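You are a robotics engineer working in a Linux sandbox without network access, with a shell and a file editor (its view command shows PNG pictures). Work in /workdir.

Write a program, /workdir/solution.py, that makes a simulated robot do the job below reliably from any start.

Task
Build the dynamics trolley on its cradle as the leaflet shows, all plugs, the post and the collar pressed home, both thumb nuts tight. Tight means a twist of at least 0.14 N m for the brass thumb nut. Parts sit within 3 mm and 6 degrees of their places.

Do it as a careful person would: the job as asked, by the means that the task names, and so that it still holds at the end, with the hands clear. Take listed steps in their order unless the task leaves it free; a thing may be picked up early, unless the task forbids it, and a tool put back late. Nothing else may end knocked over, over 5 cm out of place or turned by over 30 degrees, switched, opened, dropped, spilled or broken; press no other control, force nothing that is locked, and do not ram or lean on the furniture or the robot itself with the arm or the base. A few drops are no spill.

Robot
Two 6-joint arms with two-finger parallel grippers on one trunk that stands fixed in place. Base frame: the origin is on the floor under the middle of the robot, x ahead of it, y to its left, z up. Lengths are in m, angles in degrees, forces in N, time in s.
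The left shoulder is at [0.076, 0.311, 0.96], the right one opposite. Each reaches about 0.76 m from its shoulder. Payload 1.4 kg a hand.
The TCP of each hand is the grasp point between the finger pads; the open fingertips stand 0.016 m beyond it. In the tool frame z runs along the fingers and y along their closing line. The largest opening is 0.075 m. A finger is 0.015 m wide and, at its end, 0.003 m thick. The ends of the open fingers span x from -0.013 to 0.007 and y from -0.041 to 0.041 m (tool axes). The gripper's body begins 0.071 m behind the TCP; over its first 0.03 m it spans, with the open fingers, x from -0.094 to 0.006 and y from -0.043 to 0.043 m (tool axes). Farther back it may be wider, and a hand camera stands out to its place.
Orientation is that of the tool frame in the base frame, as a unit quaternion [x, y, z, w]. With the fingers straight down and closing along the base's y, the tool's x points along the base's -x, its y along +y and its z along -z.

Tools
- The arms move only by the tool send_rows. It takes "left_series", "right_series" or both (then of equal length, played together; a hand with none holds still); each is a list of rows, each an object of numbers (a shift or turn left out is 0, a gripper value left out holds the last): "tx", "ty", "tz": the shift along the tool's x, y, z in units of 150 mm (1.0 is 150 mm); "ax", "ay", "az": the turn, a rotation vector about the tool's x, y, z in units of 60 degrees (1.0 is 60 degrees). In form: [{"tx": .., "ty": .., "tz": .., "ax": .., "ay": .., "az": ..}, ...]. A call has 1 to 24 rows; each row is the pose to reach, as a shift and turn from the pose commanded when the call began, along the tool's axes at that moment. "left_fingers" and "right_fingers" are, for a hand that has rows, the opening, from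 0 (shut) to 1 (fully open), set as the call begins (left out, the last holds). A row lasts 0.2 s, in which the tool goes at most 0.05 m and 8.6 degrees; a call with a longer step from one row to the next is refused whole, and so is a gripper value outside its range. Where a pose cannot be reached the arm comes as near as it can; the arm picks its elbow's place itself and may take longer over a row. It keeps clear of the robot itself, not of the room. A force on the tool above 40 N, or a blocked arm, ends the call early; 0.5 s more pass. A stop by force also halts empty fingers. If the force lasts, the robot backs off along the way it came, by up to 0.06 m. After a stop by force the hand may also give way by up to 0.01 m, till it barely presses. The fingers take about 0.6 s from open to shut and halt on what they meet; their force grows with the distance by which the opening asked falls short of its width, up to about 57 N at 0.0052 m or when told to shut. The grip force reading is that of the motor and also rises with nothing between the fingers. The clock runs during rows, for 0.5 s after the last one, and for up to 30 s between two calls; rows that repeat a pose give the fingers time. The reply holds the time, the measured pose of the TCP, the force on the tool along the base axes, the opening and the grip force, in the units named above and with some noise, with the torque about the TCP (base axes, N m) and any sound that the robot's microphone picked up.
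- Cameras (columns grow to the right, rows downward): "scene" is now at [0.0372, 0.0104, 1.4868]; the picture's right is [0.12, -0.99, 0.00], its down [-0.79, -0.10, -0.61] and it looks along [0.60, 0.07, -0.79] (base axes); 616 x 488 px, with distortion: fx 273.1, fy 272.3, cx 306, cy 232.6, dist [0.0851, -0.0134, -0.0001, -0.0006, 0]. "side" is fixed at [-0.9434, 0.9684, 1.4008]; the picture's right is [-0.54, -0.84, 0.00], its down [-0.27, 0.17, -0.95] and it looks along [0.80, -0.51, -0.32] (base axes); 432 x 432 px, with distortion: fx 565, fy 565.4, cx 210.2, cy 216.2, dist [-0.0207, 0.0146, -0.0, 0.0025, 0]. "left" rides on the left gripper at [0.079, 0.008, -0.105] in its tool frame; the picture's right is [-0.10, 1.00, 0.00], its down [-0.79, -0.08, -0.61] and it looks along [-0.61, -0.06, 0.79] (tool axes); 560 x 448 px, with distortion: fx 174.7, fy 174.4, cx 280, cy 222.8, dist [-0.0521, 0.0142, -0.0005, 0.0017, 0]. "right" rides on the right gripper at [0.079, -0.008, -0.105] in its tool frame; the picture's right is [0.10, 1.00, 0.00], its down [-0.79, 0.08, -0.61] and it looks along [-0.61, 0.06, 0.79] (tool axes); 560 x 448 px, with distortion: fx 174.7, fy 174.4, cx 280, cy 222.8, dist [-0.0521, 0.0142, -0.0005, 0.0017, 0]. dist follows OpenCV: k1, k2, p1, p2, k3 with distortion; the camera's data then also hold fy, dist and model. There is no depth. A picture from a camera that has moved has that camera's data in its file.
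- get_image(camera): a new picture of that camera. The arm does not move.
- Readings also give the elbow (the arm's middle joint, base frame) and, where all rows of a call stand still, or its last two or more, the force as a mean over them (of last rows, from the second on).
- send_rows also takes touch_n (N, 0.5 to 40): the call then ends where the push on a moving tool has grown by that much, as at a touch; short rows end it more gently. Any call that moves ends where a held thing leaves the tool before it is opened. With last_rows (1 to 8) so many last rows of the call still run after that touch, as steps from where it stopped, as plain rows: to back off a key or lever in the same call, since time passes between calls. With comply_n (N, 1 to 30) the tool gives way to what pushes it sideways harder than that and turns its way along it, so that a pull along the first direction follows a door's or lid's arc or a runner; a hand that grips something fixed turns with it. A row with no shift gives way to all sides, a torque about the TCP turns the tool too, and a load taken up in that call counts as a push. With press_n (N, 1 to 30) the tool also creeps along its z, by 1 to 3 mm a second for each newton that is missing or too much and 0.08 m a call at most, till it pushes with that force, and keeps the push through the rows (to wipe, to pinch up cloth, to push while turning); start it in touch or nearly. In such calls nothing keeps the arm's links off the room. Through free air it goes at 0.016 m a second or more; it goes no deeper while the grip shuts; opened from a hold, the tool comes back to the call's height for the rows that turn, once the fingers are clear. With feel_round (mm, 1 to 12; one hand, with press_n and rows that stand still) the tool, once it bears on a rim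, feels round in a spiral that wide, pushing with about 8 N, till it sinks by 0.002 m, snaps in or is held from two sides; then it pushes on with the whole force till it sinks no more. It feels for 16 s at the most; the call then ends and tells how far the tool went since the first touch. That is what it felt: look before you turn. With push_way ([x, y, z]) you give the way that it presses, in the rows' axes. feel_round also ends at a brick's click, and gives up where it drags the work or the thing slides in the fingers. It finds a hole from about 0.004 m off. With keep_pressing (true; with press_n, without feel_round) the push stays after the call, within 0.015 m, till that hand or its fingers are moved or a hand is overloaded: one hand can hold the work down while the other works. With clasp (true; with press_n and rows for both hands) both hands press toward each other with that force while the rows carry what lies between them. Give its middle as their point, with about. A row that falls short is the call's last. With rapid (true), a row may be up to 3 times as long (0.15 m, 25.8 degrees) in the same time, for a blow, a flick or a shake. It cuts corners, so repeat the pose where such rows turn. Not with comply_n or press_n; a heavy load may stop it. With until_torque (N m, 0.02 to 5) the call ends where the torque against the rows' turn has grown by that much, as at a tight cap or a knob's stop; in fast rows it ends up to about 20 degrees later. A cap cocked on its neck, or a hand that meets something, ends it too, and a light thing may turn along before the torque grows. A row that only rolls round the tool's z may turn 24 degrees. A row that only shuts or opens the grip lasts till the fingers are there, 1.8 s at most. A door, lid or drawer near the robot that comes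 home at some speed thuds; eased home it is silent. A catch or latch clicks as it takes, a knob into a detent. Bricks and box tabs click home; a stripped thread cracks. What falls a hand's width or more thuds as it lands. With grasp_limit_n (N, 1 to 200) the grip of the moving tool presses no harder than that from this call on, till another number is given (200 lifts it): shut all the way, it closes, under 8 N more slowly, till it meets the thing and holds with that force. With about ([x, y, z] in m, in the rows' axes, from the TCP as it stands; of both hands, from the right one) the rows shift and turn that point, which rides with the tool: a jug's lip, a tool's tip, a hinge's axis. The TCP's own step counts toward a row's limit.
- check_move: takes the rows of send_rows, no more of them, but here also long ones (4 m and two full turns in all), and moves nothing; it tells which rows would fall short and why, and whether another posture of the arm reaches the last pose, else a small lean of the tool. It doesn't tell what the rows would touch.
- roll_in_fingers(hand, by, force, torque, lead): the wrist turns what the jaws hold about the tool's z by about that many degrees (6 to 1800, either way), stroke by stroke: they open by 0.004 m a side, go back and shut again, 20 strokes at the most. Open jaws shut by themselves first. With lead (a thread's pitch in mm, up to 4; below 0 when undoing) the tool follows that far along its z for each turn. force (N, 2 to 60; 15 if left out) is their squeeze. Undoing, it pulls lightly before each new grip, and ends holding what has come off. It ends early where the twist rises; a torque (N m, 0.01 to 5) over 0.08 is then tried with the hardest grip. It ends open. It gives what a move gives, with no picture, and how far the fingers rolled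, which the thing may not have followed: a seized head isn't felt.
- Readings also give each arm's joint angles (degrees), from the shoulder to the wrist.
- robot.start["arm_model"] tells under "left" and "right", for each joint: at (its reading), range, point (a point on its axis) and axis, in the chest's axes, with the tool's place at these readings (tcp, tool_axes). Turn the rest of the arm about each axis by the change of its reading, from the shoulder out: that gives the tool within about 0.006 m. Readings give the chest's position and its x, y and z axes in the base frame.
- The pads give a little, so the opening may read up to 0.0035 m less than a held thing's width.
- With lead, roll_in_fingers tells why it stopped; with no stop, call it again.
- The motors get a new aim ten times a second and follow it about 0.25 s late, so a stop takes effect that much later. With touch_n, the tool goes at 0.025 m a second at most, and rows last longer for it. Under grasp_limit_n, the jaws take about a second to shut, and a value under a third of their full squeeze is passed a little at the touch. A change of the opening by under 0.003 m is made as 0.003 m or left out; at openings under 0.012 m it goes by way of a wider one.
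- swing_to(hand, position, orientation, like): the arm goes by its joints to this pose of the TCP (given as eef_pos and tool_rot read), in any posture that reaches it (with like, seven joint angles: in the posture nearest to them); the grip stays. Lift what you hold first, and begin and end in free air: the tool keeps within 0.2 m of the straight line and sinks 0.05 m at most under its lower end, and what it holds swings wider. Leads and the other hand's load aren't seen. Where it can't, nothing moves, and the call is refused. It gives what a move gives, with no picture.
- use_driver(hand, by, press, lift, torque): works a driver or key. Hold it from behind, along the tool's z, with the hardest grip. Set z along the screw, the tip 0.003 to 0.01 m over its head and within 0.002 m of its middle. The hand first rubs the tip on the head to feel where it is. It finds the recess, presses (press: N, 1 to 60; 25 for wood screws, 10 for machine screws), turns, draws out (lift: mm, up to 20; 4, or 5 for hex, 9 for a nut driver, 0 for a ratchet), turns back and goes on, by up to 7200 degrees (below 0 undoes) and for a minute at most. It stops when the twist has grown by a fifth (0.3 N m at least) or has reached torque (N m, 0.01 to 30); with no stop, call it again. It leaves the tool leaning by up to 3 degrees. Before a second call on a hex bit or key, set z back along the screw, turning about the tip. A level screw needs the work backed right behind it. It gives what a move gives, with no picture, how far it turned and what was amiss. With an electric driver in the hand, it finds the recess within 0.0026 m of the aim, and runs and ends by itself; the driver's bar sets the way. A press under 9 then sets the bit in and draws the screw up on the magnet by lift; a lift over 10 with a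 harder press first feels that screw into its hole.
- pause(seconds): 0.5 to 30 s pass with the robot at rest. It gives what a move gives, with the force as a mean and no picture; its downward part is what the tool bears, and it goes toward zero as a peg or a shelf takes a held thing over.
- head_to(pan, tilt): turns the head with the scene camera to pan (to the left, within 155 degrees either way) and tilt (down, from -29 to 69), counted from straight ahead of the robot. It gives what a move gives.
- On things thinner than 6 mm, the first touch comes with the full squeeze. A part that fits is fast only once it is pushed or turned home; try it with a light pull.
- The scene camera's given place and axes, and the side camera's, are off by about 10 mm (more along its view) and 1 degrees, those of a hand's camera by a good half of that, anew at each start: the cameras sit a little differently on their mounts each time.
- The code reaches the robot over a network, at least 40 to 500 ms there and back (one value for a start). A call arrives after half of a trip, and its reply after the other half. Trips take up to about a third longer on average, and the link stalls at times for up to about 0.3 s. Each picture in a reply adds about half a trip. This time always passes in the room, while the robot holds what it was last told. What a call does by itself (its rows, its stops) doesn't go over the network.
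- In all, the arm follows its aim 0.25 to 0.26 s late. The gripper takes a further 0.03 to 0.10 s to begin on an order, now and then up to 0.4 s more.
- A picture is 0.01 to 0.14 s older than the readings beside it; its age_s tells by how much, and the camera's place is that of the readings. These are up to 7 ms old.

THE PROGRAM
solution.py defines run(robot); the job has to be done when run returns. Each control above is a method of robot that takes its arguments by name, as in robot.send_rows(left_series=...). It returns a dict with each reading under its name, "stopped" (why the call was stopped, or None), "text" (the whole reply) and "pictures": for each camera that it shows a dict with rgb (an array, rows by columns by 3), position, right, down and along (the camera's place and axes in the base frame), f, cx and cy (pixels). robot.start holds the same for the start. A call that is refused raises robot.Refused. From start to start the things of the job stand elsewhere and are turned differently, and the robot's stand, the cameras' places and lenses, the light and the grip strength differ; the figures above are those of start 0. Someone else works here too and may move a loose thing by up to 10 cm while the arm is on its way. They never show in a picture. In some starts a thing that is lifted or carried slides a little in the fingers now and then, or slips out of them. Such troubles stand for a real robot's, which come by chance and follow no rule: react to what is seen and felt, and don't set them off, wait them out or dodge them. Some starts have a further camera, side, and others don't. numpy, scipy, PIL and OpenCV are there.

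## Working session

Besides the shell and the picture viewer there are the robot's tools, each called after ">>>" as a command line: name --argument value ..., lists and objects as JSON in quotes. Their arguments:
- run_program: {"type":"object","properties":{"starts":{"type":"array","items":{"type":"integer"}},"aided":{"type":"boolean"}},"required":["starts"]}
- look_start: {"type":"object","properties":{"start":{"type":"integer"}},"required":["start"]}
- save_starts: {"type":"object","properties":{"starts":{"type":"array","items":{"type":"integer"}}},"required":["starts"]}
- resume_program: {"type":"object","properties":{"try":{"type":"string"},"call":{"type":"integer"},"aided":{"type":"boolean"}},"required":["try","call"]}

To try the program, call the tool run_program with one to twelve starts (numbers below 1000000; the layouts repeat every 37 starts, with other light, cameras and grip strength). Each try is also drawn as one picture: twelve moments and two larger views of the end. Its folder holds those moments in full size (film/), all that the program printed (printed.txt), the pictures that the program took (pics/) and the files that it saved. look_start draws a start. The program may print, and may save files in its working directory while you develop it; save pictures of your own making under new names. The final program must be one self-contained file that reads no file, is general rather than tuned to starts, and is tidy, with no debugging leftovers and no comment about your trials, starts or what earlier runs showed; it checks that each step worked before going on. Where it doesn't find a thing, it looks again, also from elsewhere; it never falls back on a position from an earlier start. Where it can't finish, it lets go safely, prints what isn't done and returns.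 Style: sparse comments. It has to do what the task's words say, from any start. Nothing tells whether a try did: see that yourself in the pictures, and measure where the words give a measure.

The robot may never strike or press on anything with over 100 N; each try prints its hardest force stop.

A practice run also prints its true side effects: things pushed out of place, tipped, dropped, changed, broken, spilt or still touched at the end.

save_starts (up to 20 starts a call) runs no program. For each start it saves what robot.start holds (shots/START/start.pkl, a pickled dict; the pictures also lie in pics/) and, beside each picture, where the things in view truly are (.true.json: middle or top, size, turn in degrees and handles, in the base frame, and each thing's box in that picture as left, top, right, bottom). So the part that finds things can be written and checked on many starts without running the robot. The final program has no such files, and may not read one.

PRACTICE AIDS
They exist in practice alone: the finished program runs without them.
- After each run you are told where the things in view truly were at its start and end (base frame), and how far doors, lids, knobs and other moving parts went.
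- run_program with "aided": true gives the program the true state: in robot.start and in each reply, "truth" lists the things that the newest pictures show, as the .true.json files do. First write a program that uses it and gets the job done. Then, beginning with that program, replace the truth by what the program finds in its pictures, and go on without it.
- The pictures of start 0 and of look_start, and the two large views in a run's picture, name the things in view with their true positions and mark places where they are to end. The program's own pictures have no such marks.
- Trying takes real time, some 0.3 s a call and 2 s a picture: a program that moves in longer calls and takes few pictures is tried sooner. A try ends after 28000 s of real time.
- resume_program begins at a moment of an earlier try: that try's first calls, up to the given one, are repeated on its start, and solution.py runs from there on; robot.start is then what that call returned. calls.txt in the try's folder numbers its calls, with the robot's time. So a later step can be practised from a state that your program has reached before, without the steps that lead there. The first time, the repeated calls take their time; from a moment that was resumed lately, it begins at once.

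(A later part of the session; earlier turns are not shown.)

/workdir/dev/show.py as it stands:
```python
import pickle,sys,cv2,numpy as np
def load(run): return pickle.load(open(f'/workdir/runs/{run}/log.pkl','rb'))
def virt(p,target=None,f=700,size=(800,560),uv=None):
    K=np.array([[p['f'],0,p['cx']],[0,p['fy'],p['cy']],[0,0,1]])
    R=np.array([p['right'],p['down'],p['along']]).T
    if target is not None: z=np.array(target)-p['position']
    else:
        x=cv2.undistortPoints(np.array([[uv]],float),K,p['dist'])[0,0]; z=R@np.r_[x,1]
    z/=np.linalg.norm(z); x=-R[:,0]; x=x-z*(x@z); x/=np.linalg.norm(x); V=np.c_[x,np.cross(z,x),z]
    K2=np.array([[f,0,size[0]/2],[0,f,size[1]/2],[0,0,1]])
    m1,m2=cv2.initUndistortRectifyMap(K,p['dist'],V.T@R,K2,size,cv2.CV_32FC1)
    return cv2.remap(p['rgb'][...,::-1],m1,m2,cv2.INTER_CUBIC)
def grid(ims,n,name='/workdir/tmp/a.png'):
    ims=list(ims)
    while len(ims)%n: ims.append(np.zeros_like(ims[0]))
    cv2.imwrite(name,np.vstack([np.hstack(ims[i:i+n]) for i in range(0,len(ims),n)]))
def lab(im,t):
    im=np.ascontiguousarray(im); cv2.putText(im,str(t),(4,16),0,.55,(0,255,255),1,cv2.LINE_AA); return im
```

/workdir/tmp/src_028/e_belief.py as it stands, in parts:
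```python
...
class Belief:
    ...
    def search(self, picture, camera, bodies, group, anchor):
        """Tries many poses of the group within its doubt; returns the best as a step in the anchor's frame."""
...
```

```bash
cd /workdir; cat src/a_geom.py | sed -n 1,217p
```

```text
"""Builds the dynamics trolley. Lengths are in mm, poses are 4 x 4 matrices."""
import bisect
import collections
import contextlib
import functools
import heapq
import itertools

import cv2
import numpy as np
from scipy.optimize import least_squares
from scipy.spatial import ConvexHull
from scipy.spatial.transform import Rotation

EX, EY, EZ = np.eye(3)
HANDS = ('left', 'right')


def at(x=0.0, y=0.0, z=0.0):
    T = np.eye(4)
    T[:3, 3] = x, y, z
    return T


def step(d):
    """The pose for a shift d[:3] and a rotation vector d[3:]."""
    T = at(*d[:3])
    T[:3, :3] = cv2.Rodrigues(np.array(d[3:], float))[0]
    return T


def rotvec(R):
    w = np.array([R[2, 1] - R[1, 2], R[0, 2] - R[2, 0], R[1, 0] - R[0, 1]]) / 2
    s, c = np.linalg.norm(w), (R[0, 0] + R[1, 1] + R[2, 2] - 1) / 2
    if s > 1e-6:
        return w * np.arctan2(s, c) / s
    return w if c > 0 else Rotation.from_matrix(R[:3, :3]).as_rotvec()


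def unstep(T):
    return np.r_[T[:3, 3], rotvec(T)]


def turn(axis, degrees):
    return step(np.r_[0, 0, 0, np.asarray(axis) * np.radians(degrees)])


def inv(T):
    out = T.copy()
    out[..., :3, :3] = np.swapaxes(T[..., :3, :3], -1, -2)
    out[..., :3, 3:] = -out[..., :3, :3] @ T[..., :3, 3:]
    return out


def apply(T, points):
    if T.ndim == 2:
        return np.asarray(points) @ T[:3, :3].T + T[:3, 3]
    return points @ np.swapaxes(T[..., :3, :3], -1, -2) + T[..., None, :3, 3]


def blend(A, B, share):
    return A @ step(unstep(inv(A) @ B) * share)


def angle(A, B):
    return np.degrees(np.linalg.norm(rotvec(A[:3, :3].T @ B[:3, :3])))


def norm(v):
    return np.linalg.norm(v, axis=-1)


def unit(v):
    return v / np.maximum(norm(v)[..., None], 1e-12)


def bell(x):
    return np.exp(-0.5 * x * x)


def skew(v):
    return np.array([[0, -v[2], v[1]], [v[2], 0, -v[0]], [-v[1], v[0], 0]])


def twist_map(T):
    """Maps a small step in the frame T to a twist about the world's origin."""
    R = T[:3, :3]
    return np.block([[R, skew(T[:3, 3]) @ R], [np.zeros((3, 3)), R]])


class Solid:
    """A convex piece of one colour. Colour None hides what lies behind it.

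    A shiny piece mirrors its surroundings; shade tells by how much light and shadow may change its tone."""

    def __init__(self, corners, colour, drawn=True, hard=True, shiny=False, shade=0.0):
        self.corners = np.array(corners, float)
        self.colour, self.shiny, self.shade = colour, shiny, shade
        self.drawn = drawn and colour is not None
        self.hard = hard
        self.hull = ConvexHull(self.corners)
        eq = self.hull.equations
        self.planes = eq[np.unique(eq.round(5) + 0.0, axis=0, return_index=True)[1]]

    def edges(self):
        """Corner pairs with the normals of the two faces that meet there."""
        hull = self.hull
        for a, (simplex, others) in enumerate(zip(hull.simplices, hull.neighbors)):
            for k, b in enumerate(others):
                n, m = hull.equations[a, :3], hull.equations[b, :3]
                if a < b and n @ m < 0.9999:
                    yield simplex[k - 1], simplex[k - 2], n, m


def box(x, y, z, colour, **kw):
    """Each extent is a pair of bounds or a half width."""
    spans = [(-s, s) if np.isscalar(s) else s for s in (x, y, z)]
    return Solid(list(itertools.product(*spans)), colour, **kw)


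def rod(axis, centre, span, radius, colour, tip=None, **kw):
    """A cylinder or cone along axis 0, 1 or 2; centre gives the two other coordinates."""
    a = np.linspace(0, 2 * np.pi, 32 if radius > 8 else 20, endpoint=False)
    ring = np.c_[np.cos(a), np.sin(a)]
    ends = zip(span, (radius, radius if tip is None else tip))
    return Solid(np.vstack([np.insert(ring * r + centre, axis, h, 1) for h, r in ends]), colour, **kw)


def hole(x, y, z, radius, colour):
    return rod(2, (x, y), (z - 0.1, z + 0.05), radius, colour, hard=False)


class Shape:
    def __init__(self, *solids):
        self.solids = solids
        self.corners = np.vstack([s.corners for s in solids])
        self.low = np.array([s.corners.min(0) for s in solids])
        self.high = np.array([s.corners.max(0) for s in solids])
        self.centres = (self.low + self.high) / 2
        self.radii = norm(self.high - self.low) / 2
        self.centre = (self.low.min(0) + self.high.max(0)) / 2
        self.radius = norm(self.corners - self.centre).max()
        self.colours = np.array([s.colour or (-1, -1, -1) for s in solids], float)
        self.finish = np.array([(s.shiny, s.shade) for s in solids])
        rows, first = [], 0
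        for k, s in enumerate(solids):
            for i, j, n, m in s.edges() if s.drawn else ():
                length = norm(s.corners[j] - s.corners[i])
                count = int(length / 0.9) + 1
                t = (np.arange(count) + 0.5) / count
                rows.append(np.c_[t, np.tile(np.r_[first + i, first + j, k, length / count, n, m], (count, 1))])
            first += len(s.corners)
        rows = np.vstack(rows) if rows else np.zeros((0, 11))
        self.share, self.ends, self.owner = rows[:, :1], rows[:, 1:3].astype(int), rows[:, 3].astype(int)
        self.length, self.faces = rows[:, 4], rows[:, 5:].reshape(-1, 2, 3)
        a, b = self.corners[self.ends.T]
        self.points, self.tangents = a + (b - a) * self.share, unit(b - a)
        self._skins = {}

    def skin(self, spacing):
        """Points on the surface, for clearance checks."""
        if spacing not in self._skins:
            hard = [s for s in self.solids if s.hard]
            points = [s.corners for s in hard]
            for tri in np.vstack([s.corners[s.hull.simplices] for s in hard]):
                n = int(norm(tri - np.roll(tri, 1, 0)).max() / spacing) + 1
                points.append(np.array([(i, j, n - i - j) for i in range(n + 1) for j in range(n + 1 - i)]) / n @ tri)
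            points = np.vstack(points)
            self._skins[spacing] = points[np.unique(np.round(points / spacing) + 0.0, axis=0, return_index=True)[1]]
        return self._skins[spacing]

    def distance(self, points, limit):
        """Lower bounds of the points' distances to the shape, at most limit; negative inside."""
        out = np.full(points.shape[:-1], float(limit))
        near = ((points > self.low.min(0) - limit) & (points < self.high.max(0) + limit)).all(-1)
        if near.any():
            points, best = points[near], out[near]
            for k in np.flatnonzero((self.low - limit < points.max(0)).all(1) & (self.high + limit > points.min(0)).all(1)):
                solid = self.solids[k]
                gap = np.maximum(self.low[k] - points, points - self.high[k])
                close = np.flatnonzero(np.maximum(np.maximum(gap[:, 0], gap[:, 1]), gap[:, 2]) < best)
                if solid.hard and len(close):
                    inner = (solid.planes[:, :3] @ points[close].T + solid.planes[:, 3:]).max(0)
                    inner = np.where(inner > 0, np.maximum(inner, norm(np.maximum(gap[close], 0))), inner)
                    best[close] = np.minimum(best[close], inner)
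            out[near] = best
        return out


def cast(origin, rays, bodies):
    """For each ray the first hit among (shape, pose) pairs: body, solid and colour, as lit from above."""
    depth = np.full(len(rays), np.inf)
    body, solid = np.full((2, len(rays)), -1)
    colour = np.full((len(rays), 3), -1.0)
    for b, (shape, T) in enumerate(bodies):
        o = (origin - T[:3, 3]) @ T[:3, :3]
        c = shape.centre - o
        chosen = np.arange(len(rays))
        if c @ c > shape.radius ** 2:
            chosen = np.flatnonzero(rays @ (T[:3, :3] @ c) > np.sqrt(c @ c - shape.radius ** 2))
            if not len(chosen):
                continue
        d = rays[chosen] @ T[:3, :3]
        c = shape.centres - o
        reach = (c * c).sum(1) - shape.radii ** 2
        near = c @ d.T > np.where(reach > 0, np.sqrt(np.abs(reach)), -np.inf)[:, None]
        for k in np.flatnonzero(near.any(1)):
            planes = shape.solids[k].planes
            rate = planes[:, :3] @ d[near[k]].T
            t = -(planes[:, :3] @ o + planes[:, 3])[:, None] / np.where(rate == 0, 1e-12, rate)
            entries = np.where(rate < 0, t, -np.inf)
            enter = entries.max(0)
            i = chosen[near[k]]
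            hit = (enter > 0) & (enter < np.where(rate < 0, np.inf, t).min(0)) & (enter < depth[i])
            i, light = i[hit], 0.79 + 0.28 * (planes[entries[:, hit].argmax(0), :3] @ T[2, :3])
            depth[i], body[i], solid[i], colour[i] = enter[hit], b, k, shape.colours[k] * light[:, None]
    return body, solid, colour
```

```bash
cd /workdir; awk '/DONE 15/{f=1} f' runs/028_start67/log.txt | cut -c1-210 | head -120
```

```text
#1479 2403s DONE 15 collar
#1479 2403s PLAN card inf [] 0s
#1479 2403s PLAN card 13.6 [('r', 2, 0), ('l', 2, 120), ('r', 2, 120), ('l', 2, 40)] 2s
#1482 2413s   look r board 0.65 card 0.43
#1484 2415s   look r board 0.69 card 0.60
#1490 2423s   settle 1.35 in 4
#1492 2426s   closed 4.6/5.7 [-0.0 2.9 -0.2][-0.8 -0.1 0.0]
#1493 2426s   look r board 0.72 card 0.49
#1498 2433s PLAN card 13.6 [('r', 2, 22), ('l', 2, 117), ('r', 2, 118), ('l', 2, 45)] 2s
#1502 2447s   TRUTH timing card [14 12 -14] [0.475, 0.078, 0.952] -54.0 70
#1503 2447s   locate rl 0.65 moved [6.2 -3.6 -0.1][-1.8 -8.4 -1.8] T[14.3 11.5 -11.8]/70 
#1506 2450s   locate rl 0.74 moved [0.1 -0.1 1.4][0.3 -6.1 0.2] T[17.5 10.7 -13.4]/70 
#1509 2455s   settle 1.84 in 3
#1511 2458s   closed 0.4/2.0 [0.3 -0.0 0.3][0.4 -0.0 0.7]
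#1512 2458s   look r card 0.84 card 0.84
#1513 2458s   look l card 0.39 card 0.39
#1517 2462s   locate lr 0.38 moved [2.0 -0.3 -1.3][-1.4 -5.5 -0.3] T[17.9 11.3 -12.8]/71 
#1521 2474s   TRUTH timing card [-15 -15 13] [0.487, 0.086, 0.906] -71.0 132
#1522 2474s   locate lr 0.52 moved [-1.6 0.1 -1.8][0.3 2.8 -0.0] T[-11.0 -12.3 10.5]/132 
#1525 2477s   locate lr 0.56 moved [-0.6 0.4 0.7][0.5 -0.4 0.4] T[-10.3 -12.2 10.4]/132 
#1528 2481s   settle 4.11 in 3
#1533 2488s   settle 10.20 in 4
#1533 2488s   closed 12.5/2.0 [-9.0 -20.3 -7.5][1.9 1.1 -3.5]
#1533 2488s TROUBLE Trouble the right fingers do not get to the card close_on54<hand_over128<bring33<bring28<fit99
Fitting the card, attempt 1: the right fingers do not get to the card.
#1537 2494s PLAN card 10.6 [('l', 2, 66), ('r', 2, 93), ('l', 2, 124)] 0s
#1543 2512s   TRUTH timing card [-22 -7 4] [0.46, 0.026, 0.957] -94.0 117
#1544 2512s   locate lr 0.16 moved [1.1 -0.3 -0.3][-0.1 0.6 -0.6] T[-21.2 -6.1 3.6]/117 
#1547 2516s   locate lr 0.42 moved [0.5 -0.1 -0.1][-0.1 0.3 -0.4] T[-21.8 -5.8 3.1]/116 
#1550 2521s   settle 3.42 in 3
#1555 2527s   settle 9.79 in 4
#1555 2527s   closed 12.3/2.0 [3.0 -16.3 -4.5][1.6 1.5 -3.6]
#1555 2527s TROUBLE Trouble the right fingers do not get to the card close_on54<hand_over128<bring33<fit99
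Fitting the card, attempt 2: the right fingers do not get to the card.
#1568 2559s   TRUTH timing card [-26 14 -55] [0.374, 0.198, 0.741] -30.0 90
#1568 2559s   look l cradle 0.72 card 0.35
#1572 2571s   look l cradle 0.62 card 0.00
#1577 2583s   look l cradle 0.73
#1579 2588s   look l cradle 0.48
#1579 2588s inspect card [395.0 190.0 758.0] True [391.2 221.1 740.5][87.4 -22.4 -24.3]
#1579 2588s PLAN card inf [] 0s
#1579 2588s PLAN card 9.7 [('l', 2, 89), ('r', 2, 91), ('l', 2, 90)] 1s
#1583 2604s   look l cradle 0.60 card 0.88
#1585 2606s   look l cradle 0.55 card 0.90
#1588 2610s   settle 1.64 in 3
#1593 2616s   settle 1.28 in 4
#1594 2617s   closed 0.0/3.4 [2.4 0.3 -2.4][-0.2 -0.8 -0.1]
#1595 2617s   TRUTH timing card [-19 5 1] [0.357, 0.202, 0.743] -18.0 101
#1595 2617s   look l cradle 0.49 card 0.27
#1597 2621s PLAN card 10.3 [('l', 2, 79), ('r', 2, 91), ('l', 2, 80)] 0s
#1603 2642s   TRUTH timing card [-84 86 -168] [0.358, 0.202, 0.741] -18.0 90
#1604 2642s   locate lr 0.15 moved [-0.5 -0.3 -1.4][-2.8 7.2 -1.3] T[-82.8 88.7 -169.2]/90 
#1604 2642s TROUBLE Trouble the card does not show in the fingers study110<hand_over123<bring33<bring28<fit99
Fitting the card, attempt 3: the card does not show in the fingers.
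#1614 2667s   look l cradle 0.74
#1616 2673s   look l cradle 0.49
#1616 2673s inspect card [380.0 199.0 758.0] True [369.6 227.1 740.8][88.8 -12.7 -14.7]
#1616 2673s PLAN card inf [] 0s
#1616 2673s PLAN card 13.2 [('r', 2, 90), ('l', 2, 91), ('r', 2, 89), ('l', 2, 89)] 2s
#1617 2682s TROUBLE Trouble the right arm has no free way travel203<approach62<grasp71<draw93<bring27<fit99
Fitting the card, attempt 4: the right arm has no free way.
#1621 2692s   look l cradle 0.70 card 0.70
#1623 2697s   look l cradle 0.39 card 0.70
#1623 2697s PLAN card inf [] 0s
#1623 2697s PLAN card 13.0 [('r', 2, 90), ('l', 2, 91), ('r', 2, 90), ('l', 2, 89)] 2s
#1627 2718s   look r cradle 9.00 card 0.62
#1629 2721s   look r cradle 9.00 card 0.66
#1637 2731s   settle 3.04 in 4
#1639 2734s   closed 1.5/3.4 [-1.6 -10.0 2.2][2.0 -0.5 -1.0]
#1640 2734s   look r cradle 9.00 card 0.54
#1642 2738s PLAN card 14.6 [('r', 2, 81), ('l', 2, 99), ('r', 2, 95), ('l', 2, 81)] 0s
#1647 2758s   TRUTH timing card [-14 -0 -3] [0.477, 0.081, 0.941] 150.0 73
#1648 2758s   locate rl 0.41 moved [-28.1 2.6 4.1][2.8 51.0 6.7] T[-14.7 -2.7 12.1]/73 
#1650 2765s   TRUTH timing card [-12 -4 12] [0.48, 0.077, 0.932] 147.0 72
#1651 2765s   locate rl 0.36 moved [-1.6 0.2 5.8][0.3 5.4 0.5] T[-12.2 -3.5 3.2]/72 
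#1654 2770s   settle 29.22 in 3
#1659 2780s   settle 29.32 in 4
#1659 2780s   closed 13.0/2.0 [-6.5 3.2 2.7][17.0 41.0 -0.4]
#1659 2780s TROUBLE Trouble the left fingers do not get to the card close_on54<hand_over128<bring33<bring28<fit99
Fitting the card, attempt 5: the left fingers do not get to the card.
#1671 2806s   TRUTH timing card [15 1 -42] [0.429, -0.015, 0.741] -146.0 90
#1671 2806s   look r cradle 0.49 card 0.46
#1673 2812s   look r cradle 0.61 card 0.16
#1680 2833s   look l cradle 0.54
#1682 2838s   look l cradle 0.63
#1682 2838s inspect card [440.0 7.0 758.0] True [418.1 5.9 741.5][87.5 27.0 26.3]
#1682 2838s PLAN card inf [] 0s
#1682 2838s TROUBLE Trouble no hand gets at the card draw97<bring27<fit99
Fitting the card, attempt 6: no hand gets at the card.
Traceback (most recent call last):
  File "solution.py", line 10, in run
    c.mount(*STEPS[k]); c.say('DONE',k,STEPS[k][0]); dump(c,f's{r.n}.pkl')
    ~~~~~~~^^^^^^^^^^^
  File "/workdir/src/l_run.py", line 105, in mount
    self.persist(f'fitting the {name}', fit)
    ~~~~~~~~~~~~^^^^^^^^^^^^^^^^^^^^^^^^^^^^
  File "/workdir/dev/lib.py", line 120, in persist
    return super().persist(what,act)
           ~~~~~~~~~~~~~~~^^^^^^^^^^
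  File "/workdir/src/l_run.py", line 79, in persist
    raise Trouble(f'{what} failed')
lib.Trouble: fitting the card failed
```

```bash
cd /workdir; for s in 38 42 57 54 44; do echo == $s; awk '/DONE 15/{f=1} f' runs/028_start$s/log.txt | grep -v 'ready\|settle' | cut -c1-170 | (head -22; echo ...; tail -12); done
```

```text
== 38
#1286 2252s DONE 15 collar
#1286 2252s PLAN card 1.4 [('r', 2, 20)] 0s
#1289 2262s   look r board 0.73 card 0.54
#1291 2264s   look r board 0.74 card 0.61
#1299 2275s   closed 1.1/2.0 [1.1 -0.4 1.5][-0.0 -0.0 0.1]
#1300 2275s   look r board 0.77 card 0.57
#1308 2297s   locate rl 0.71 moved [-0.2 -0.3 -0.8][0.3 -0.7 -0.1] T[-1.4 -1.6 1.0]/1 
#1311 2300s   locate rl 0.70 moved [-0.2 -0.3 -0.0][-0.1 0.1 0.1] T[-1.7 -1.5 0.7]/1 
#1316 2309s   sunk [-0.7 0.2 13.4]1 T[-3.3 -0.9 14.9]/1 F[-1 -2 1]
#1318 2311s   swept 2 [-0.1 -2.3 10.7]1 T[-2.3 -2.9 12.9]/2 F[-1 -1 1]
#1320 2312s   gauge 8.3 [-1.1 -3.5 6.2]2 T[-2.3 -3.9 8.9]/2 F[-3 -2 0]
#1320 2312s ENTER card True [-1.1 -3.5 6.2]2 T[-2.3 -3.9 8.9]/2 F[-3 -2 0] lean 18
#1323 2316s   gauge -0.0 [-0.1 -0.9 -1.7]1 T[-2.3 -0.9 0.9]/1 F[1 2 7]
#1324 2318s HOME card True [1.2 -0.0 -0.4]1 T[-2.3 -0.9 0.9]/1 F[2 1 1]
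#1327 2321s   look r cradle 0.68
#1328 2321s   look l cradle 0.54
#1328 2321s   locate rl 0.64 moved [1.1 0.7 0.7][-0.6 -0.1 -0.5] T[-1.9 -0.8 0.9]/2 
#1328 2321s REVIEW card 0.64 [0.4 0.4 0.1]2 T[-2.1 -0.1 1.0]/2
#1330 2332s DONE 16 card
...
== 42
#2563 4472s DONE 15 collar
#2563 4472s PLAN card inf [] 1s
#2563 4472s PLAN card 8.5 [('r', 2, 20), ('l', 2, 150), ('r', 2, 40)] 1s
#2565 4480s   look r board 0.66 card 0.47
#2567 4484s   look r board 0.69 card 0.53
#2573 4495s   closed 2.3/3.4 [2.5 1.7 -1.0][-0.2 0.3 -0.1]
#2574 4495s   look r board 0.66 card 0.29
#2576 4499s PLAN card 8.5 [('r', 2, 22), ('l', 2, 147), ('r', 2, 40)] 1s
#2580 4512s   TRUTH timing card [-5 7 -11] [0.391, -0.072, 0.939] -50.0 65
#2581 4512s   locate rl 0.61 moved [3.1 -2.7 -1.4][-1.1 -2.8 -4.1] T[-6.7 7.8 -7.8]/65 
#2584 4517s   locate rl 0.73 moved [0.8 -0.2 -0.6][0.0 -1.7 0.2] T[-7.8 8.2 -7.4]/65 
#2592 4531s   closed 12.9/2.0 [-4.1 16.1 -2.5][-1.4 0.3 2.5]
#2592 4531s TROUBLE Trouble the left fingers do not get to the card close_on54<hand_over128<bring33<bring28<fit99
Fitting the card, attempt 1: the left fingers do not get to the card.
#2596 4538s PLAN card 8.7 [('r', 2, 54), ('l', 2, 83), ('r', 2, 32)] 1s
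#2602 4556s   TRUTH timing card [-8 9 -6] [0.389, -0.069, 0.941] -38.0 71
#2603 4556s   locate rl 0.35 moved [0.4 -0.3 -0.4][0.0 -0.2 0.7] T[-8.2 10.0 -5.1]/71 
#2606 4560s   locate rl 0.51 moved [-0.4 -0.2 -3.1][-0.2 -0.2 -0.3] T[-7.4 4.4 -6.8]/71 
#2614 4574s   closed 1.3/2.0 [-0.5 -2.0 -0.2][-0.8 -0.1 2.0]
#2615 4574s   look r card 0.67 card 0.67
#2616 4574s   look l card 0.76 card 0.76
#2620 4580s   locate lr 0.78 moved [1.1 -0.1 0.6][1.1 -3.0 -0.5] T[-4.9 3.0 -4.0]/71 
...
== 57
#2048 3436s DONE 15 collar
#2048 3436s PLAN card inf [] 0s
#2048 3436s PLAN card 9.6 [('r', 2, 0), ('l', 2, 60), ('r', 2, 60)] 1s
#2051 3446s   look r board 0.69 card 0.59
#2053 3449s   look r board 0.70 card 0.61
#2060 3459s   closed 1.4/3.4 [0.8 -1.0 -4.2][0.8 0.4 -0.3]
#2061 3459s   look r board 0.72 card 0.11
#2063 3463s PLAN card 9.6 [('r', 2, 9), ('l', 2, 61), ('r', 2, 60)] 1s
#2068 3479s   TRUTH timing card [5 -5 -6] [0.426, -0.012, 0.981] 82.0 21
#2069 3479s   locate rl 0.46 moved [10.6 -3.1 -1.8][-1.7 -4.4 0.1] T[0.0 -12.7 -7.5]/21 
#2071 3482s   TRUTH timing card [0 -13 -7] [0.426, -0.012, 0.981] 82.0 21
#2072 3482s   locate rl 0.35 moved [0.4 0.1 -0.2][-0.6 -0.7 0.7] T[-0.8 -13.5 -8.0]/21 
#2078 3492s   closed 1.0/2.0 [-1.5 -0.9 -0.1][-0.2 0.3 0.2]
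#2079 3492s   look r card 0.52 card 0.52
#2080 3492s   look l card 9.00 card 9.00
#2084 3498s   locate lr 0.53 moved [-3.7 -0.2 4.3][0.3 4.9 -1.0] T[-0.1 -8.3 -7.8]/22 
#2089 3512s   locate lr 0.63 moved [-0.7 0.1 -0.9][0.1 -0.6 0.2] T[-2.5 -10.5 -6.1]/21 
#2092 3516s   locate lr 0.69 moved [-1.8 -0.0 -1.7][0.2 0.7 -0.1] T[-2.4 -8.3 -7.0]/21 
#2100 3528s   closed 1.0/2.0 [-1.2 -0.4 -1.8][-0.1 0.6 0.0]
#2101 3528s   TRUTH timing card [-2 -8 -7] [0.393, -0.012, 1.011] 73.0 21
#2101 3528s   look l card 0.71 card 0.71
#2102 3528s   look r card 0.78 card 0.78
...
== 54
#1447 2357s DONE 15 collar
#1447 2357s PLAN card inf [] 0s
#1447 2357s PLAN card 10.9 [('r', 2, 0), ('l', 2, 150), ('r', 2, 70)] 1s
#1450 2367s   look r board 0.65 card 0.50
#1452 2369s   look r board 0.60 card 0.55
#1460 2380s   closed 1.9/3.4 [-1.6 -2.9 -0.5][0.8 -0.1 -0.0]
#1461 2380s   look r board 0.66 card 0.31
#1463 2384s PLAN card 10.9 [('r', 2, 9), ('l', 2, 148), ('r', 2, 70)] 0s
#1469 2402s   locate rl 0.70 moved [7.0 -4.4 -4.2][-1.1 -8.6 0.9] T[1.4 1.5 -3.7]/86 
#1472 2406s   locate rl 0.81 moved [0.4 -0.2 -0.4][0.1 -0.5 -0.3] T[0.2 1.5 -3.2]/86 
#1479 2416s   closed 1.2/2.0 [-1.3 0.3 -1.3][0.3 0.5 0.1]
#1480 2416s   look r card 0.80 card 0.80
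#1481 2416s   look l card 0.92 card 0.92
#1485 2420s   locate lr 0.79 moved [-0.2 -0.1 0.3][-0.3 0.3 -0.2] T[0.2 0.6 -2.6]/87 
#1490 2433s   locate lr 0.68 moved [0.2 -0.1 -0.0][-0.1 -0.3 -0.1] T[-0.2 2.0 -0.2]/102 
#1493 2436s   locate lr 0.69 moved [-0.0 0.0 -0.3][0.1 -0.0 -0.0] T[-0.1 0.0 -0.2]/102 
#1496 2441s   closed 1.2/2.0 [0.6 0.8 -0.9][-0.0 -0.1 0.1]
#1497 2441s   look l card 0.78 card 0.78
#1498 2441s   look r card 9.00 card 9.00
#1502 2445s   locate rl 0.68 moved [-0.1 -0.2 2.1][-0.0 0.7 0.2] T[-1.6 1.4 0.1]/102 
#1509 2468s   locate rl 0.81 moved [-2.3 -0.4 -2.0][0.3 -0.4 0.3] T[-2.8 -1.5 0.2]/2 
#1512 2472s   locate rl 0.77 moved [0.6 0.2 0.4][0.3 0.1 -0.2] T[-3.1 -0.8 0.7]/2 
...
== 44
#2620 3963s DONE 15 collar
#2620 3963s PLAN card 2.5 [('r', 2, 40)] 0s
#2621 3969s    TEXT stops so far: 1, the hardest at 40 N [-4.3 0.3 1.0]
#2622 3969s   look r board 0.73 card 0.56
#2623 3971s    TEXT stops so far: 1, the hardest at 40 N [0.9 -0.6 1.6]
#2624 3971s   look r board 0.74 card 0.59
#2625 3973s    TEXT stops so far: 1, the hardest at 40 N [-0.7 0.5 1.9]
#2626 3974s    TEXT stops so far: 1, the hardest at 40 N [1.0 -1.2 0.5]
#2627 3976s    TEXT stops so far: 1, the hardest at 40 N [1.2 -0.7 -1.5]
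#2628 3977s    TEXT stops so far: 1, the hardest at 40 N [1.0 0.2 -2.2]
#2629 3978s    TEXT stops so far: 1, the hardest at 40 N [0.3 -0.2 -1.7]
#2629 3978s   closed 1.1/2.0 [0.9 1.1 0.2][-0.0 0.1 0.4]
#2630 3978s   look r board 0.64 card 0.68
#2631 3981s    TEXT stops so far: 1, the hardest at 40 N [1.2 0.0 -2.2]
#2632 3986s    TEXT stops so far: 1, the hardest at 40 N [3.9 0.8 1.6]
#2633 3988s    TEXT stops so far: 1, the hardest at 40 N [3.6 0.5 0.9]
#2634 3993s    TEXT stops so far: 1, the hardest at 40 N [6.0 4.8 0.9]
#2635 3995s    TEXT stops so far: 1, the hardest at 40 N [5.5 4.6 0.7]
#2636 3996s    TEXT stops so far: 1, the hardest at 40 N [6.5 4.0 0.7]
#2637 4002s    TEXT stops so far: 1, the hardest at 40 N [5.0 4.5 0.1]
#2638 4003s    TEXT stops so far: 1, the hardest at 40 N [4.8 4.9 0.8]
#2640 4003s   locate rl 0.78 moved [-2.0 -0.2 -1.2][-0.3 -0.1 -0.2] T[-5.8 -5.0 -0.2]/1 
...
#2983 4487s    TEXT stops so far: 1, the hardest at 40 N [1.0 1.5 0.2]
#2983 4487s HOME card True [1.3 2.3 0.3]0 T[-5.6 -2.1 -0.2]/0 F[-1 -0 -0]
#2984 4489s    TEXT stops so far: 1, the hardest at 40 N [2.5 0.7 -1.2]
#2985 4491s    TEXT stops so far: 1, the hardest at 40 N [1.9 1.2 -0.6]
#2986 4491s   look l cradle 0.56
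#2987 4491s   look r cradle 0.68
#2987 4491s   locate lr 0.78 moved [-0.5 -0.8 0.0][0.0 0.2 -0.4] T[-4.8 -4.3 -0.4]/0 
#2987 4491s REVIEW card 0.78 [0.1 2.5 0.3]0 T[-4.6 -1.9 -0.1]/0
#2988 4498s    TEXT stops so far: 1, the hardest at 40 N [-3.6 2.9 -2.0]
#2989 4500s    TEXT stops so far: 1, the hardest at 40 N [-2.7 2.7 -2.5]
#2989 4500s DONE 16 card
#2990 4504s    TEXT stops so far: 1, the hardest at 40 N [-3.5 2.6 -1.6]
```

```bash
cd /workdir; cat tmp/sh.py; ls runs/028_start67/ov | awk '$0>="1480" && $0<"1560"' | tr '\n' ' '; python3 tmp/sh.py 3 028_start67:1484,1493,1502,1503,1505,1506,1516,1517,1521
```

```text
import sys; sys.path.insert(0,'/workdir/dev')
from show import grid,lab
import cv2,glob
ims=[]
for a in sys.argv[2:]:
    run,ns=a.split(':'); d=glob.glob(f'/workdir/runs/{run}')[0]
    for n in ns.split(','): ims.append(cv2.imread(f'{d}/ov/{int(n):04d}.jpg'))
grid(ims,int(sys.argv[1]))
1482.jpg 1484.jpg 1493.jpg 1502.jpg 1503.jpg 1505.jpg 1506.jpg 1512.jpg 1513.jpg 1516.jpg 1517.jpg 1521.jpg 1522.jpg 1524.jpg 1525.jpg 1543.jpg 1544.jpg 1546.jpg 1547.jpg 
```

View /workdir/tmp/a.png

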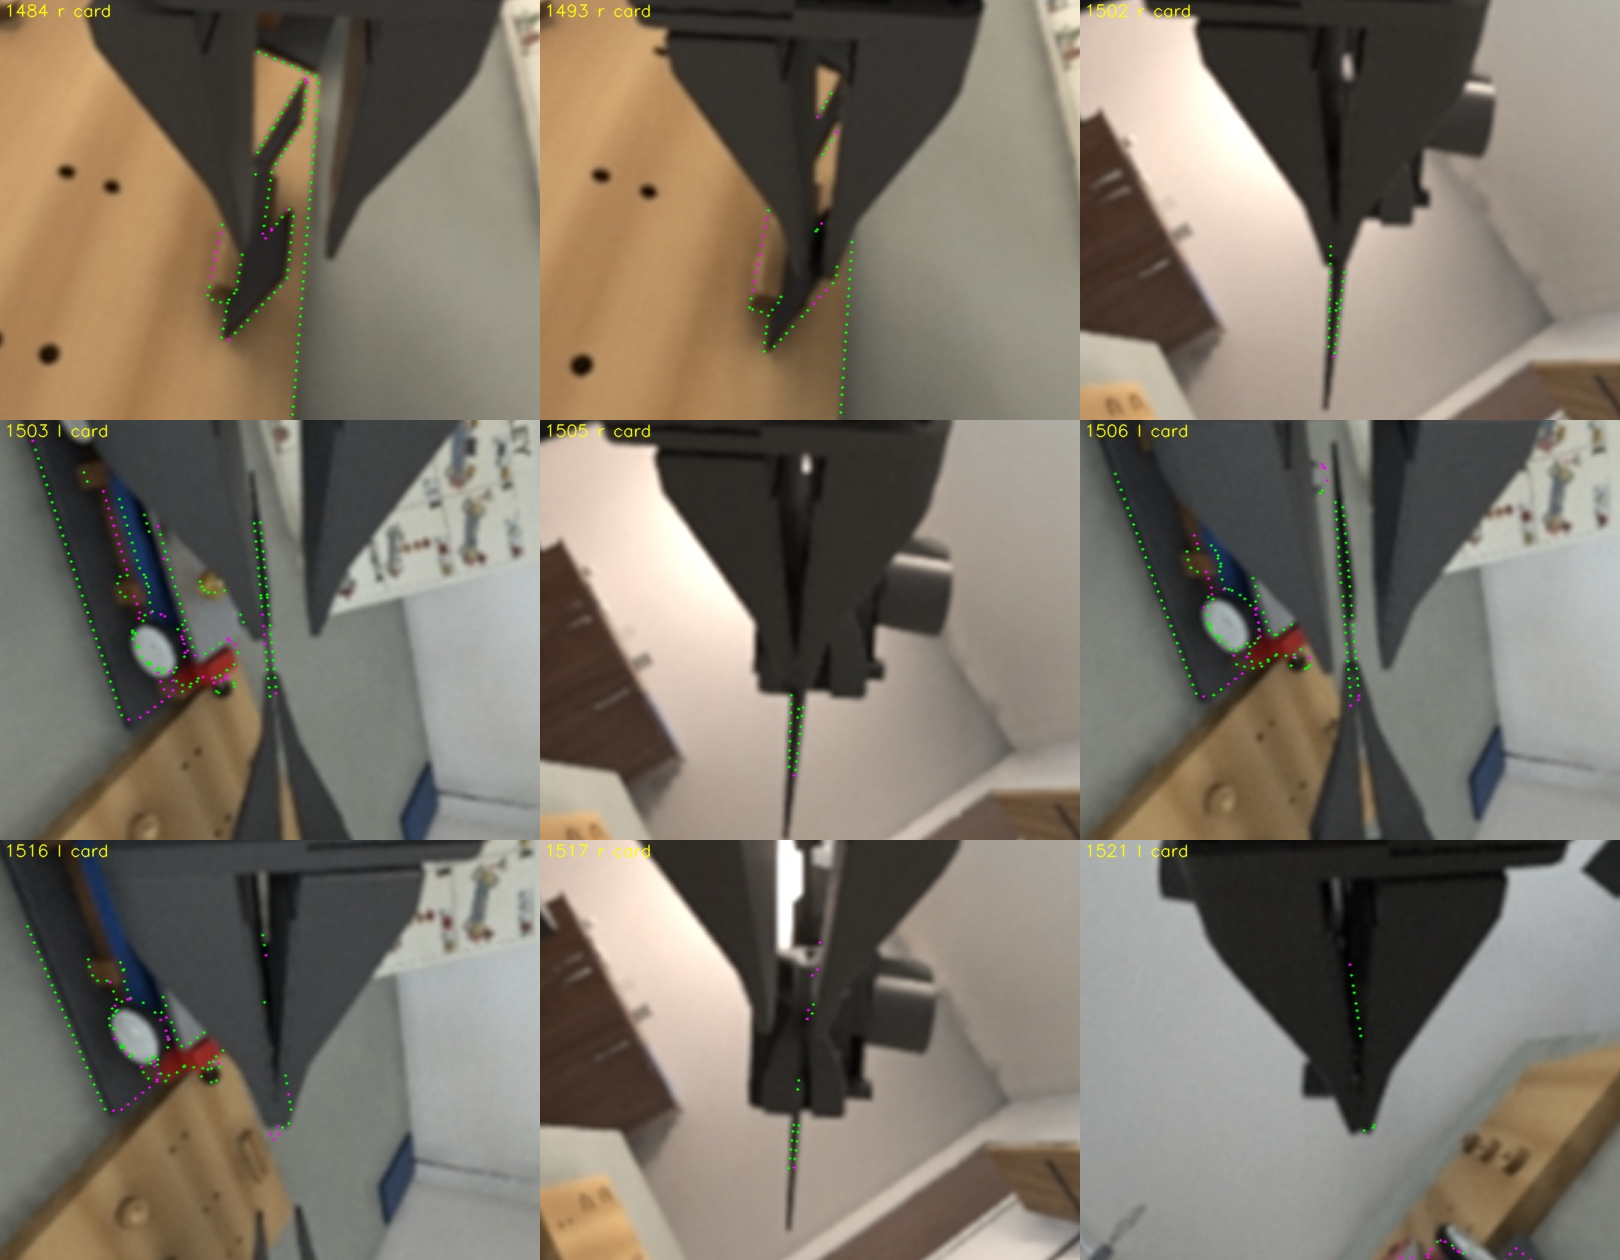

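```bash
cd /workdir; awk '/DONE 3 /{f=1} /DONE 4 /{exit} f' runs/028_start46/log.txt | grep -v 'ready\|settle\|TEXT\|swept\|sunk' | cut -c1-170 | head -40; grep -h 'inspect' runs/028_*/log.txt | cut -c1-150
```

```text
#315 487s DONE 3 keeper
#320 499s   look l cradle 0.62
#322 505s   look l cradle 0.66
#322 505s inspect keeper [437.0 166.0 758.0] True [441.2 174.2 747.4][90.2 -4.3 -3.7]
#322 505s PLAN keeper 6.0 [('l', 40, 30)] 1s
#325 512s   TRUTH axle keeper [-10 -10 2] [0.431, 0.163, 0.749] 175.0 90
#325 512s   look l cradle 0.60 keeper 0.42
#327 514s   look l cradle 0.58 keeper 0.48
#333 523s   closed 39.3/39.6 [-0.5 -0.2 0.3][-0.3 -0.1 -0.2]
#334 523s   look l cradle 0.57 keeper 0.52
#341 542s   TRUTH axle keeper [-8 1 11] [0.583, 0.087, 0.827] -89.0 178
#342 542s   locate lr 0.60 moved [-0.2 -0.9 0.8][-0.4 2.0 -0.2] T[-8.3 0.8 10.3]/178 
#345 545s   locate lr 0.56 moved [0.0 -0.3 -0.2][-0.1 0.1 0.2] T[-8.3 0.2 10.6]/179 
#354 556s   gauge inf [-6.0 2.2 -2.3]2 T[-12.5 1.9 12.0]/178 F[-1 1 10]
#354 556s ENTER keeper False [-6.0 2.2 -2.3]2 T[-12.5 1.9 12.0]/178 F[-1 1 10] lean 58
#361 565s   gauge inf [-3.4 3.4 -0.9]2 T[-10.5 2.9 13.0]/178 F[-1 0 10]
#361 565s ENTER keeper False [-3.4 3.4 -0.9]2 T[-10.5 2.9 13.0]/178 F[-1 0 10] lean 59
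#371 577s   gauge inf [-3.8 2.8 -0.8]2 T[-11.5 2.9 13.0]/178 F[1 -1 9]
#371 577s ENTER keeper False [-3.8 2.8 -0.8]2 T[-11.5 2.9 13.0]/178 F[1 -1 9] lean 59
#384 593s   gauge inf [-5.6 2.5 -0.8]1 T[-15.5 2.9 13.0]/178 F[1 -1 9]
#384 593s ENTER keeper False [-5.6 2.5 -0.8]1 T[-15.5 2.9 13.0]/178 F[1 -1 9] lean 59
#389 598s   locate lr 0.56 moved [-0.0 0.1 -0.2][-1.1 -0.4 0.4] T[-7.6 0.3 11.7]/179 
#397 608s   gauge inf [-6.5 1.9 -2.3]2 T[-13.3 0.9 12.2]/177 F[-1 2 9]
#397 608s ENTER keeper False [-6.5 1.9 -2.3]2 T[-13.3 0.9 12.2]/177 F[-1 2 9] lean 57
#408 622s   gauge inf [-6.3 1.0 -2.4]1 T[-10.3 0.9 12.2]/177 F[-1 0 10]
#408 622s ENTER keeper False [-6.3 1.0 -2.4]1 T[-10.3 0.9 12.2]/177 F[-1 0 10] lean 58
#415 631s   gauge inf [-3.9 0.7 -2.0]1 T[-8.3 -1.1 12.2]/177 F[0 0 9]
#415 631s ENTER keeper False [-3.9 0.7 -2.0]1 T[-8.3 -1.1 12.2]/177 F[0 0 9] lean 58
#426 644s   gauge inf [-3.8 2.0 -2.3]2 T[-16.3 1.9 12.2]/176 F[0 -1 10]
#426 644s ENTER keeper False [-3.8 2.0 -2.3]2 T[-16.3 1.9 12.2]/176 F[0 -1 10] lean 57
#431 650s   locate lr 0.56 moved [0.1 0.2 0.1][1.1 0.1 -0.2] T[-7.6 0.5 11.2]/178 
#437 658s   gauge 0.3 [-4.7 0.4 -2.6]1 T[-6.1 -0.1 11.3]/179 F[-1 0 9]
#437 658s ENTER keeper True [-4.7 0.4 -2.6]1 T[-6.1 -0.1 11.3]/179 F[-1 0 9] lean 59
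#440 666s   press [0 -0 -11] [-7.3 0.2 -6.4]1 T[-6.1 -0.1 11.3]/180 F[-3 1 16] [-3 1 16]
#441 668s   press [0 -0 -15] [-10.2 0.8 -10.7]1 T[-6.1 -0.1 11.3]/180 F[-5 1 23] [-5 1 23]
#442 669s   press [2 -1 -19] [-12.5 0.9 -16.6]2 T[-6.1 -0.1 11.3]/180 F[-3 0 24] [-3 0 24]
#445 672s   locate l 0.00 moved [0.0 0.0 0.0][0.0 0.0 0.0] T[-2.9 -0.5 11.2]/179 
#445 672s TROUBLE Trouble the keeper has come out of its seat press_home395<insert238<bring34<fit99
Fitting the keeper, attempt 1: the keeper has come out of its seat.
#448 677s PLAN keeper 5.0 [('l', 40, 61)] 0s
#181 304s inspect keeper [248.0 178.0 758.0] True [242.5 180.0 748.6][80.8 55.1 53.5]
#1128 1934s inspect red mass [419.0 -458.0 758.0] True [416.3 -442.0 763.3][-1.4 9.5 -41.5]
#1032 1516s inspect keeper [311.0 334.0 758.0] True [317.3 332.0 747.3][38.5 -102.8 -104.1]
#177 324s inspect keeper [551.0 229.0 758.0] True [556.1 222.4 748.8][12.8 -119.8 -122.5]
#296 516s inspect keeper [404.0 511.0 758.0] True [409.8 509.6 748.1][29.2 -112.5 -110.0]
#356 478s inspect keeper [344.0 229.0 758.0] True [347.2 224.0 748.5][13.3 -122.9 -123.3]
#725 916s inspect keeper [254.0 235.0 758.0] True [249.3 231.8 748.4][49.4 90.8 93.5]
#118 210s inspect ballast [554.0 367.0 758.0] True [540.9 350.1 761.4][-0.3 0.2 -84.8]
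#322 505s inspect keeper [437.0 166.0 758.0] True [441.2 174.2 747.4][90.2 -4.3 -3.7]
#370 552s inspect keeper [308.0 475.0 758.0] True [315.3 482.8 747.1][66.7 -70.7 -78.0]
#1637 2814s inspect red mass [512.0 -359.0 758.0] True [502.9 -356.7 763.1][13.7 6.8 149.1]
#2061 3297s inspect card [281.0 -56.0 758.0] True [281.2 -92.7 740.7][54.9 88.8 88.6]
#322 452s inspect keeper [476.0 262.0 758.0] True [476.8 271.8 748.4][88.5 23.1 23.3]
#1579 2588s inspect card [395.0 190.0 758.0] True [391.2 221.1 740.5][87.4 -22.4 -24.3]
#1616 2673s inspect card [380.0 199.0 758.0] True [369.6 227.1 740.8][88.8 -12.7 -14.7]
#1682 2838s inspect card [440.0 7.0 758.0] True [418.1 5.9 741.5][87.5 27.0 26.3]
#325 542s inspect keeper [581.0 118.0 758.0] True [581.7 124.7 748.6][88.2 22.5 25.1]
```

```bash
cd /workdir; cat > tmp/sk.py <<'E'
import sys,re,glob,collections,numpy as np
TR={'wheel set':8,'keeper':10,'tow eye':10,'buffer':10,'deck':17.7,'nut':5.8,'post':13,'clip':10,'collar':21,'card':16.4,'red mass':32}
S=collections.defaultdict(list)
for f in sorted(glob.glob(f'/workdir/runs/{sys.argv[1]}_*/log.txt')):
    prev=None; nb=0
    for l in open(f):
        if 'DONE 11' in l: nb=1
        if ' ready ' in l: prev='r'
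        elif ' sunk ' in l and prev=='r': z=float(re.search(r'sunk \[(\S+) (\S+) (\S+)\]',l)[3]); prev='s'
        m=re.search(r'ENTER (.*?) (True|False) ',l)
        if m and m[1]!='ballast':
            t=TR.get(m[1]) or (46,39)[nb]
            S[m[1],m[2]].append(z-t)
for k in sorted(S): print(k,len(S[k]),np.round(np.percentile(S[k],[0,5,25,50,75,100]),1))
E
python3 tmp/sk.py 028; cat tmp/all.py; cat dev/mock.py
```

```text
('brass mass', 'False') 17 [-1.6 -1.1 -0.3  0.9  1.5  2.8]
('brass mass', 'True') 17 [-10.   -7.9  -5.4  -4.4  -1.9   0.9]
('buffer', 'False') 25 [-2.7 -2.7 -1.4 -0.1  0.2  1.9]
('buffer', 'True') 12 [-4.4 -4.3 -2.9 -2.2 -1.7 -0.9]
('card', 'False') 130 [-10.   -8.7  -6.6  -4.7  -3.    0.8]
('card', 'True') 6 [-11.7 -11.3  -9.   -5.8  -4.5  -3. ]
('clip', 'False') 11 [-2.8 -2.6 -2.1 -1.3 -0.2  1. ]
('clip', 'True') 9 [-3.  -3.  -2.9 -1.8 -1.2 -0.6]
('collar', 'False') 61 [-2.7 -2.1 -1.3 -0.6  0.1  0.9]
('collar', 'True') 8 [-15.2 -12.   -5.9  -4.8  -3.1  -1.2]
('deck', 'False') 21 [-0.3  0.6  1.5  2.   2.6  3.6]
('deck', 'True') 18 [-5.6 -5.5 -4.  -2.7 -1.2  3.1]
('keeper', 'False') 77 [-7.7 -4.9 -2.7 -1.4 -1.   4.7]
('keeper', 'True') 26 [-8.9 -7.5 -3.1 -1.9 -1.5  0.2]
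('nut', 'False') 24 [-0.7 -0.6 -0.2  0.9  1.3  1.9]
('nut', 'True') 22 [-8.  -7.7 -5.9 -4.1 -1.7  1.3]
('post', 'False') 15 [-3.2 -3.1 -2.1 -1.9 -1.5 -0.3]
('post', 'True') 9 [-6.3 -5.  -3.1 -2.8 -1.6  3.2]
('red mass', 'False') 4 [-2.3 -2.2 -1.6 -0.9 -0.4 -0.4]
('red mass', 'True') 8 [-5.3 -4.9 -3.  -2.2 -1.4  0.7]
('tow eye', 'False') 46 [-2.8 -2.4 -1.4 -0.7 -0.3  3. ]
('tow eye', 'True') 12 [-3.6 -3.4 -2.2 -1.8 -0.7  0.6]
('wheel set', 'False') 1 [-1.9 -1.9 -1.9 -1.9 -1.9 -1.9]
('wheel set', 'True') 31 [-6.9 -5.2 -4.1 -2.7 -2.1 -0.3]
import sys; sys.path.insert(0,'/workdir/dev')
from mock import *
for s in map(int,sys.argv[2:]):
    c=mock(world(s,int(sys.argv[1]),Builder)); out=[]; t=time.time(); pl=c.plan
    def plan(part,*a):
        r=pl(part,*a); c.d=desc(c,part,part.carrier.pose@part.place,r[1]); return r
    c.plan=plan
    for k in range(17):
        c.seen=''; p=assign(c,k); name=p.name; p.turned=0
        try:
            c.current=p; e=c.bring(p,0)
            if p.kind.pressed: p.local=at(z=3)@p.place; c.poke(p,0)
            seat_it(p); [c.travel(x,x.home) for x in e[1:]]; out.append(f'{name[:4]}:{c.d} {c.seen}')
            if name=='nut':
                h,g=c.strokes(p,p.carrier.pose@c.nut_place(p,np.inf)); out[-1]+=f' {h.name[0]}{len(g)}@{np.degrees(np.arccos(-g[0,2,2])):.0f}'
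                c.approach(p,Grip(h,g[0],25)); c.slide(h,p.pose@g[0]); c.follow(h,c.arc(h,p,g,15)); c.let_go(h); p.local=c.nut_place(p,np.inf)
        except Trouble as e:
            out.append(f'{name[:4]}:{c.d} !!{e}@'+'<'.join(f.name+str(f.lineno) for f in traceback.extract_tb(e.__traceback__)[2:4]))
            seat_it(p)
            for h in c.hands: h.held=None; h.q=h.home
    print(s,c.cradle.pose[:2,3].round(-1).astype(int),' | '.join(out),round(time.time()-t),flush=True)
import sys; sys.path.insert(0,'/workdir/tmp')
from pl import *
def mock(c,verbose=False):
    W={}
    def follow(hand,path,**k):
        hand.q=hand.aim=path[-1]; c.rows=getattr(c,'rows',0)+len(path)
        if k.get('opening') is not None: hand.opening=k['opening']
    def send(hand,aims,opening=None,**k):
        if opening is not None: hand.opening=opening or W[hand]
    co,w=c.close_on,c.watch
    def close_on(p,g,*a): W[g.hand]=g.width; co(p,g,*a)
    def watch(hand,part,*a):
        t=time.time(); r=w(hand,part,*a); s=[part.pose[:3,3]-h.camera.pose[:3,3] for h in [hand]+r]
        c.seen=(f'{norm(s[1]):.0f}mm{np.degrees(np.arccos(unit(s[0])@unit(s[1]))):.0f}d' if r else 'NOEYE')+(f'({time.time()-t:.0f}s)' if time.time()-t>4 else ''); return r
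    c.follow,c.send,c.close_on,c.watch=follow,send,close_on,watch
    c.look=lambda h,*w:{b:1 for b in w}; c.swing=lambda *a:None; c.settle=lambda *a,**k:0; c.push=lambda *a,**k:None; c.study=lambda *a,**k:None; c.review=lambda *a:1; c.has_entered=lambda p:True; c.sweep=c.zigzag=lambda *a:None; c.gauge=lambda p:0
    return c
```

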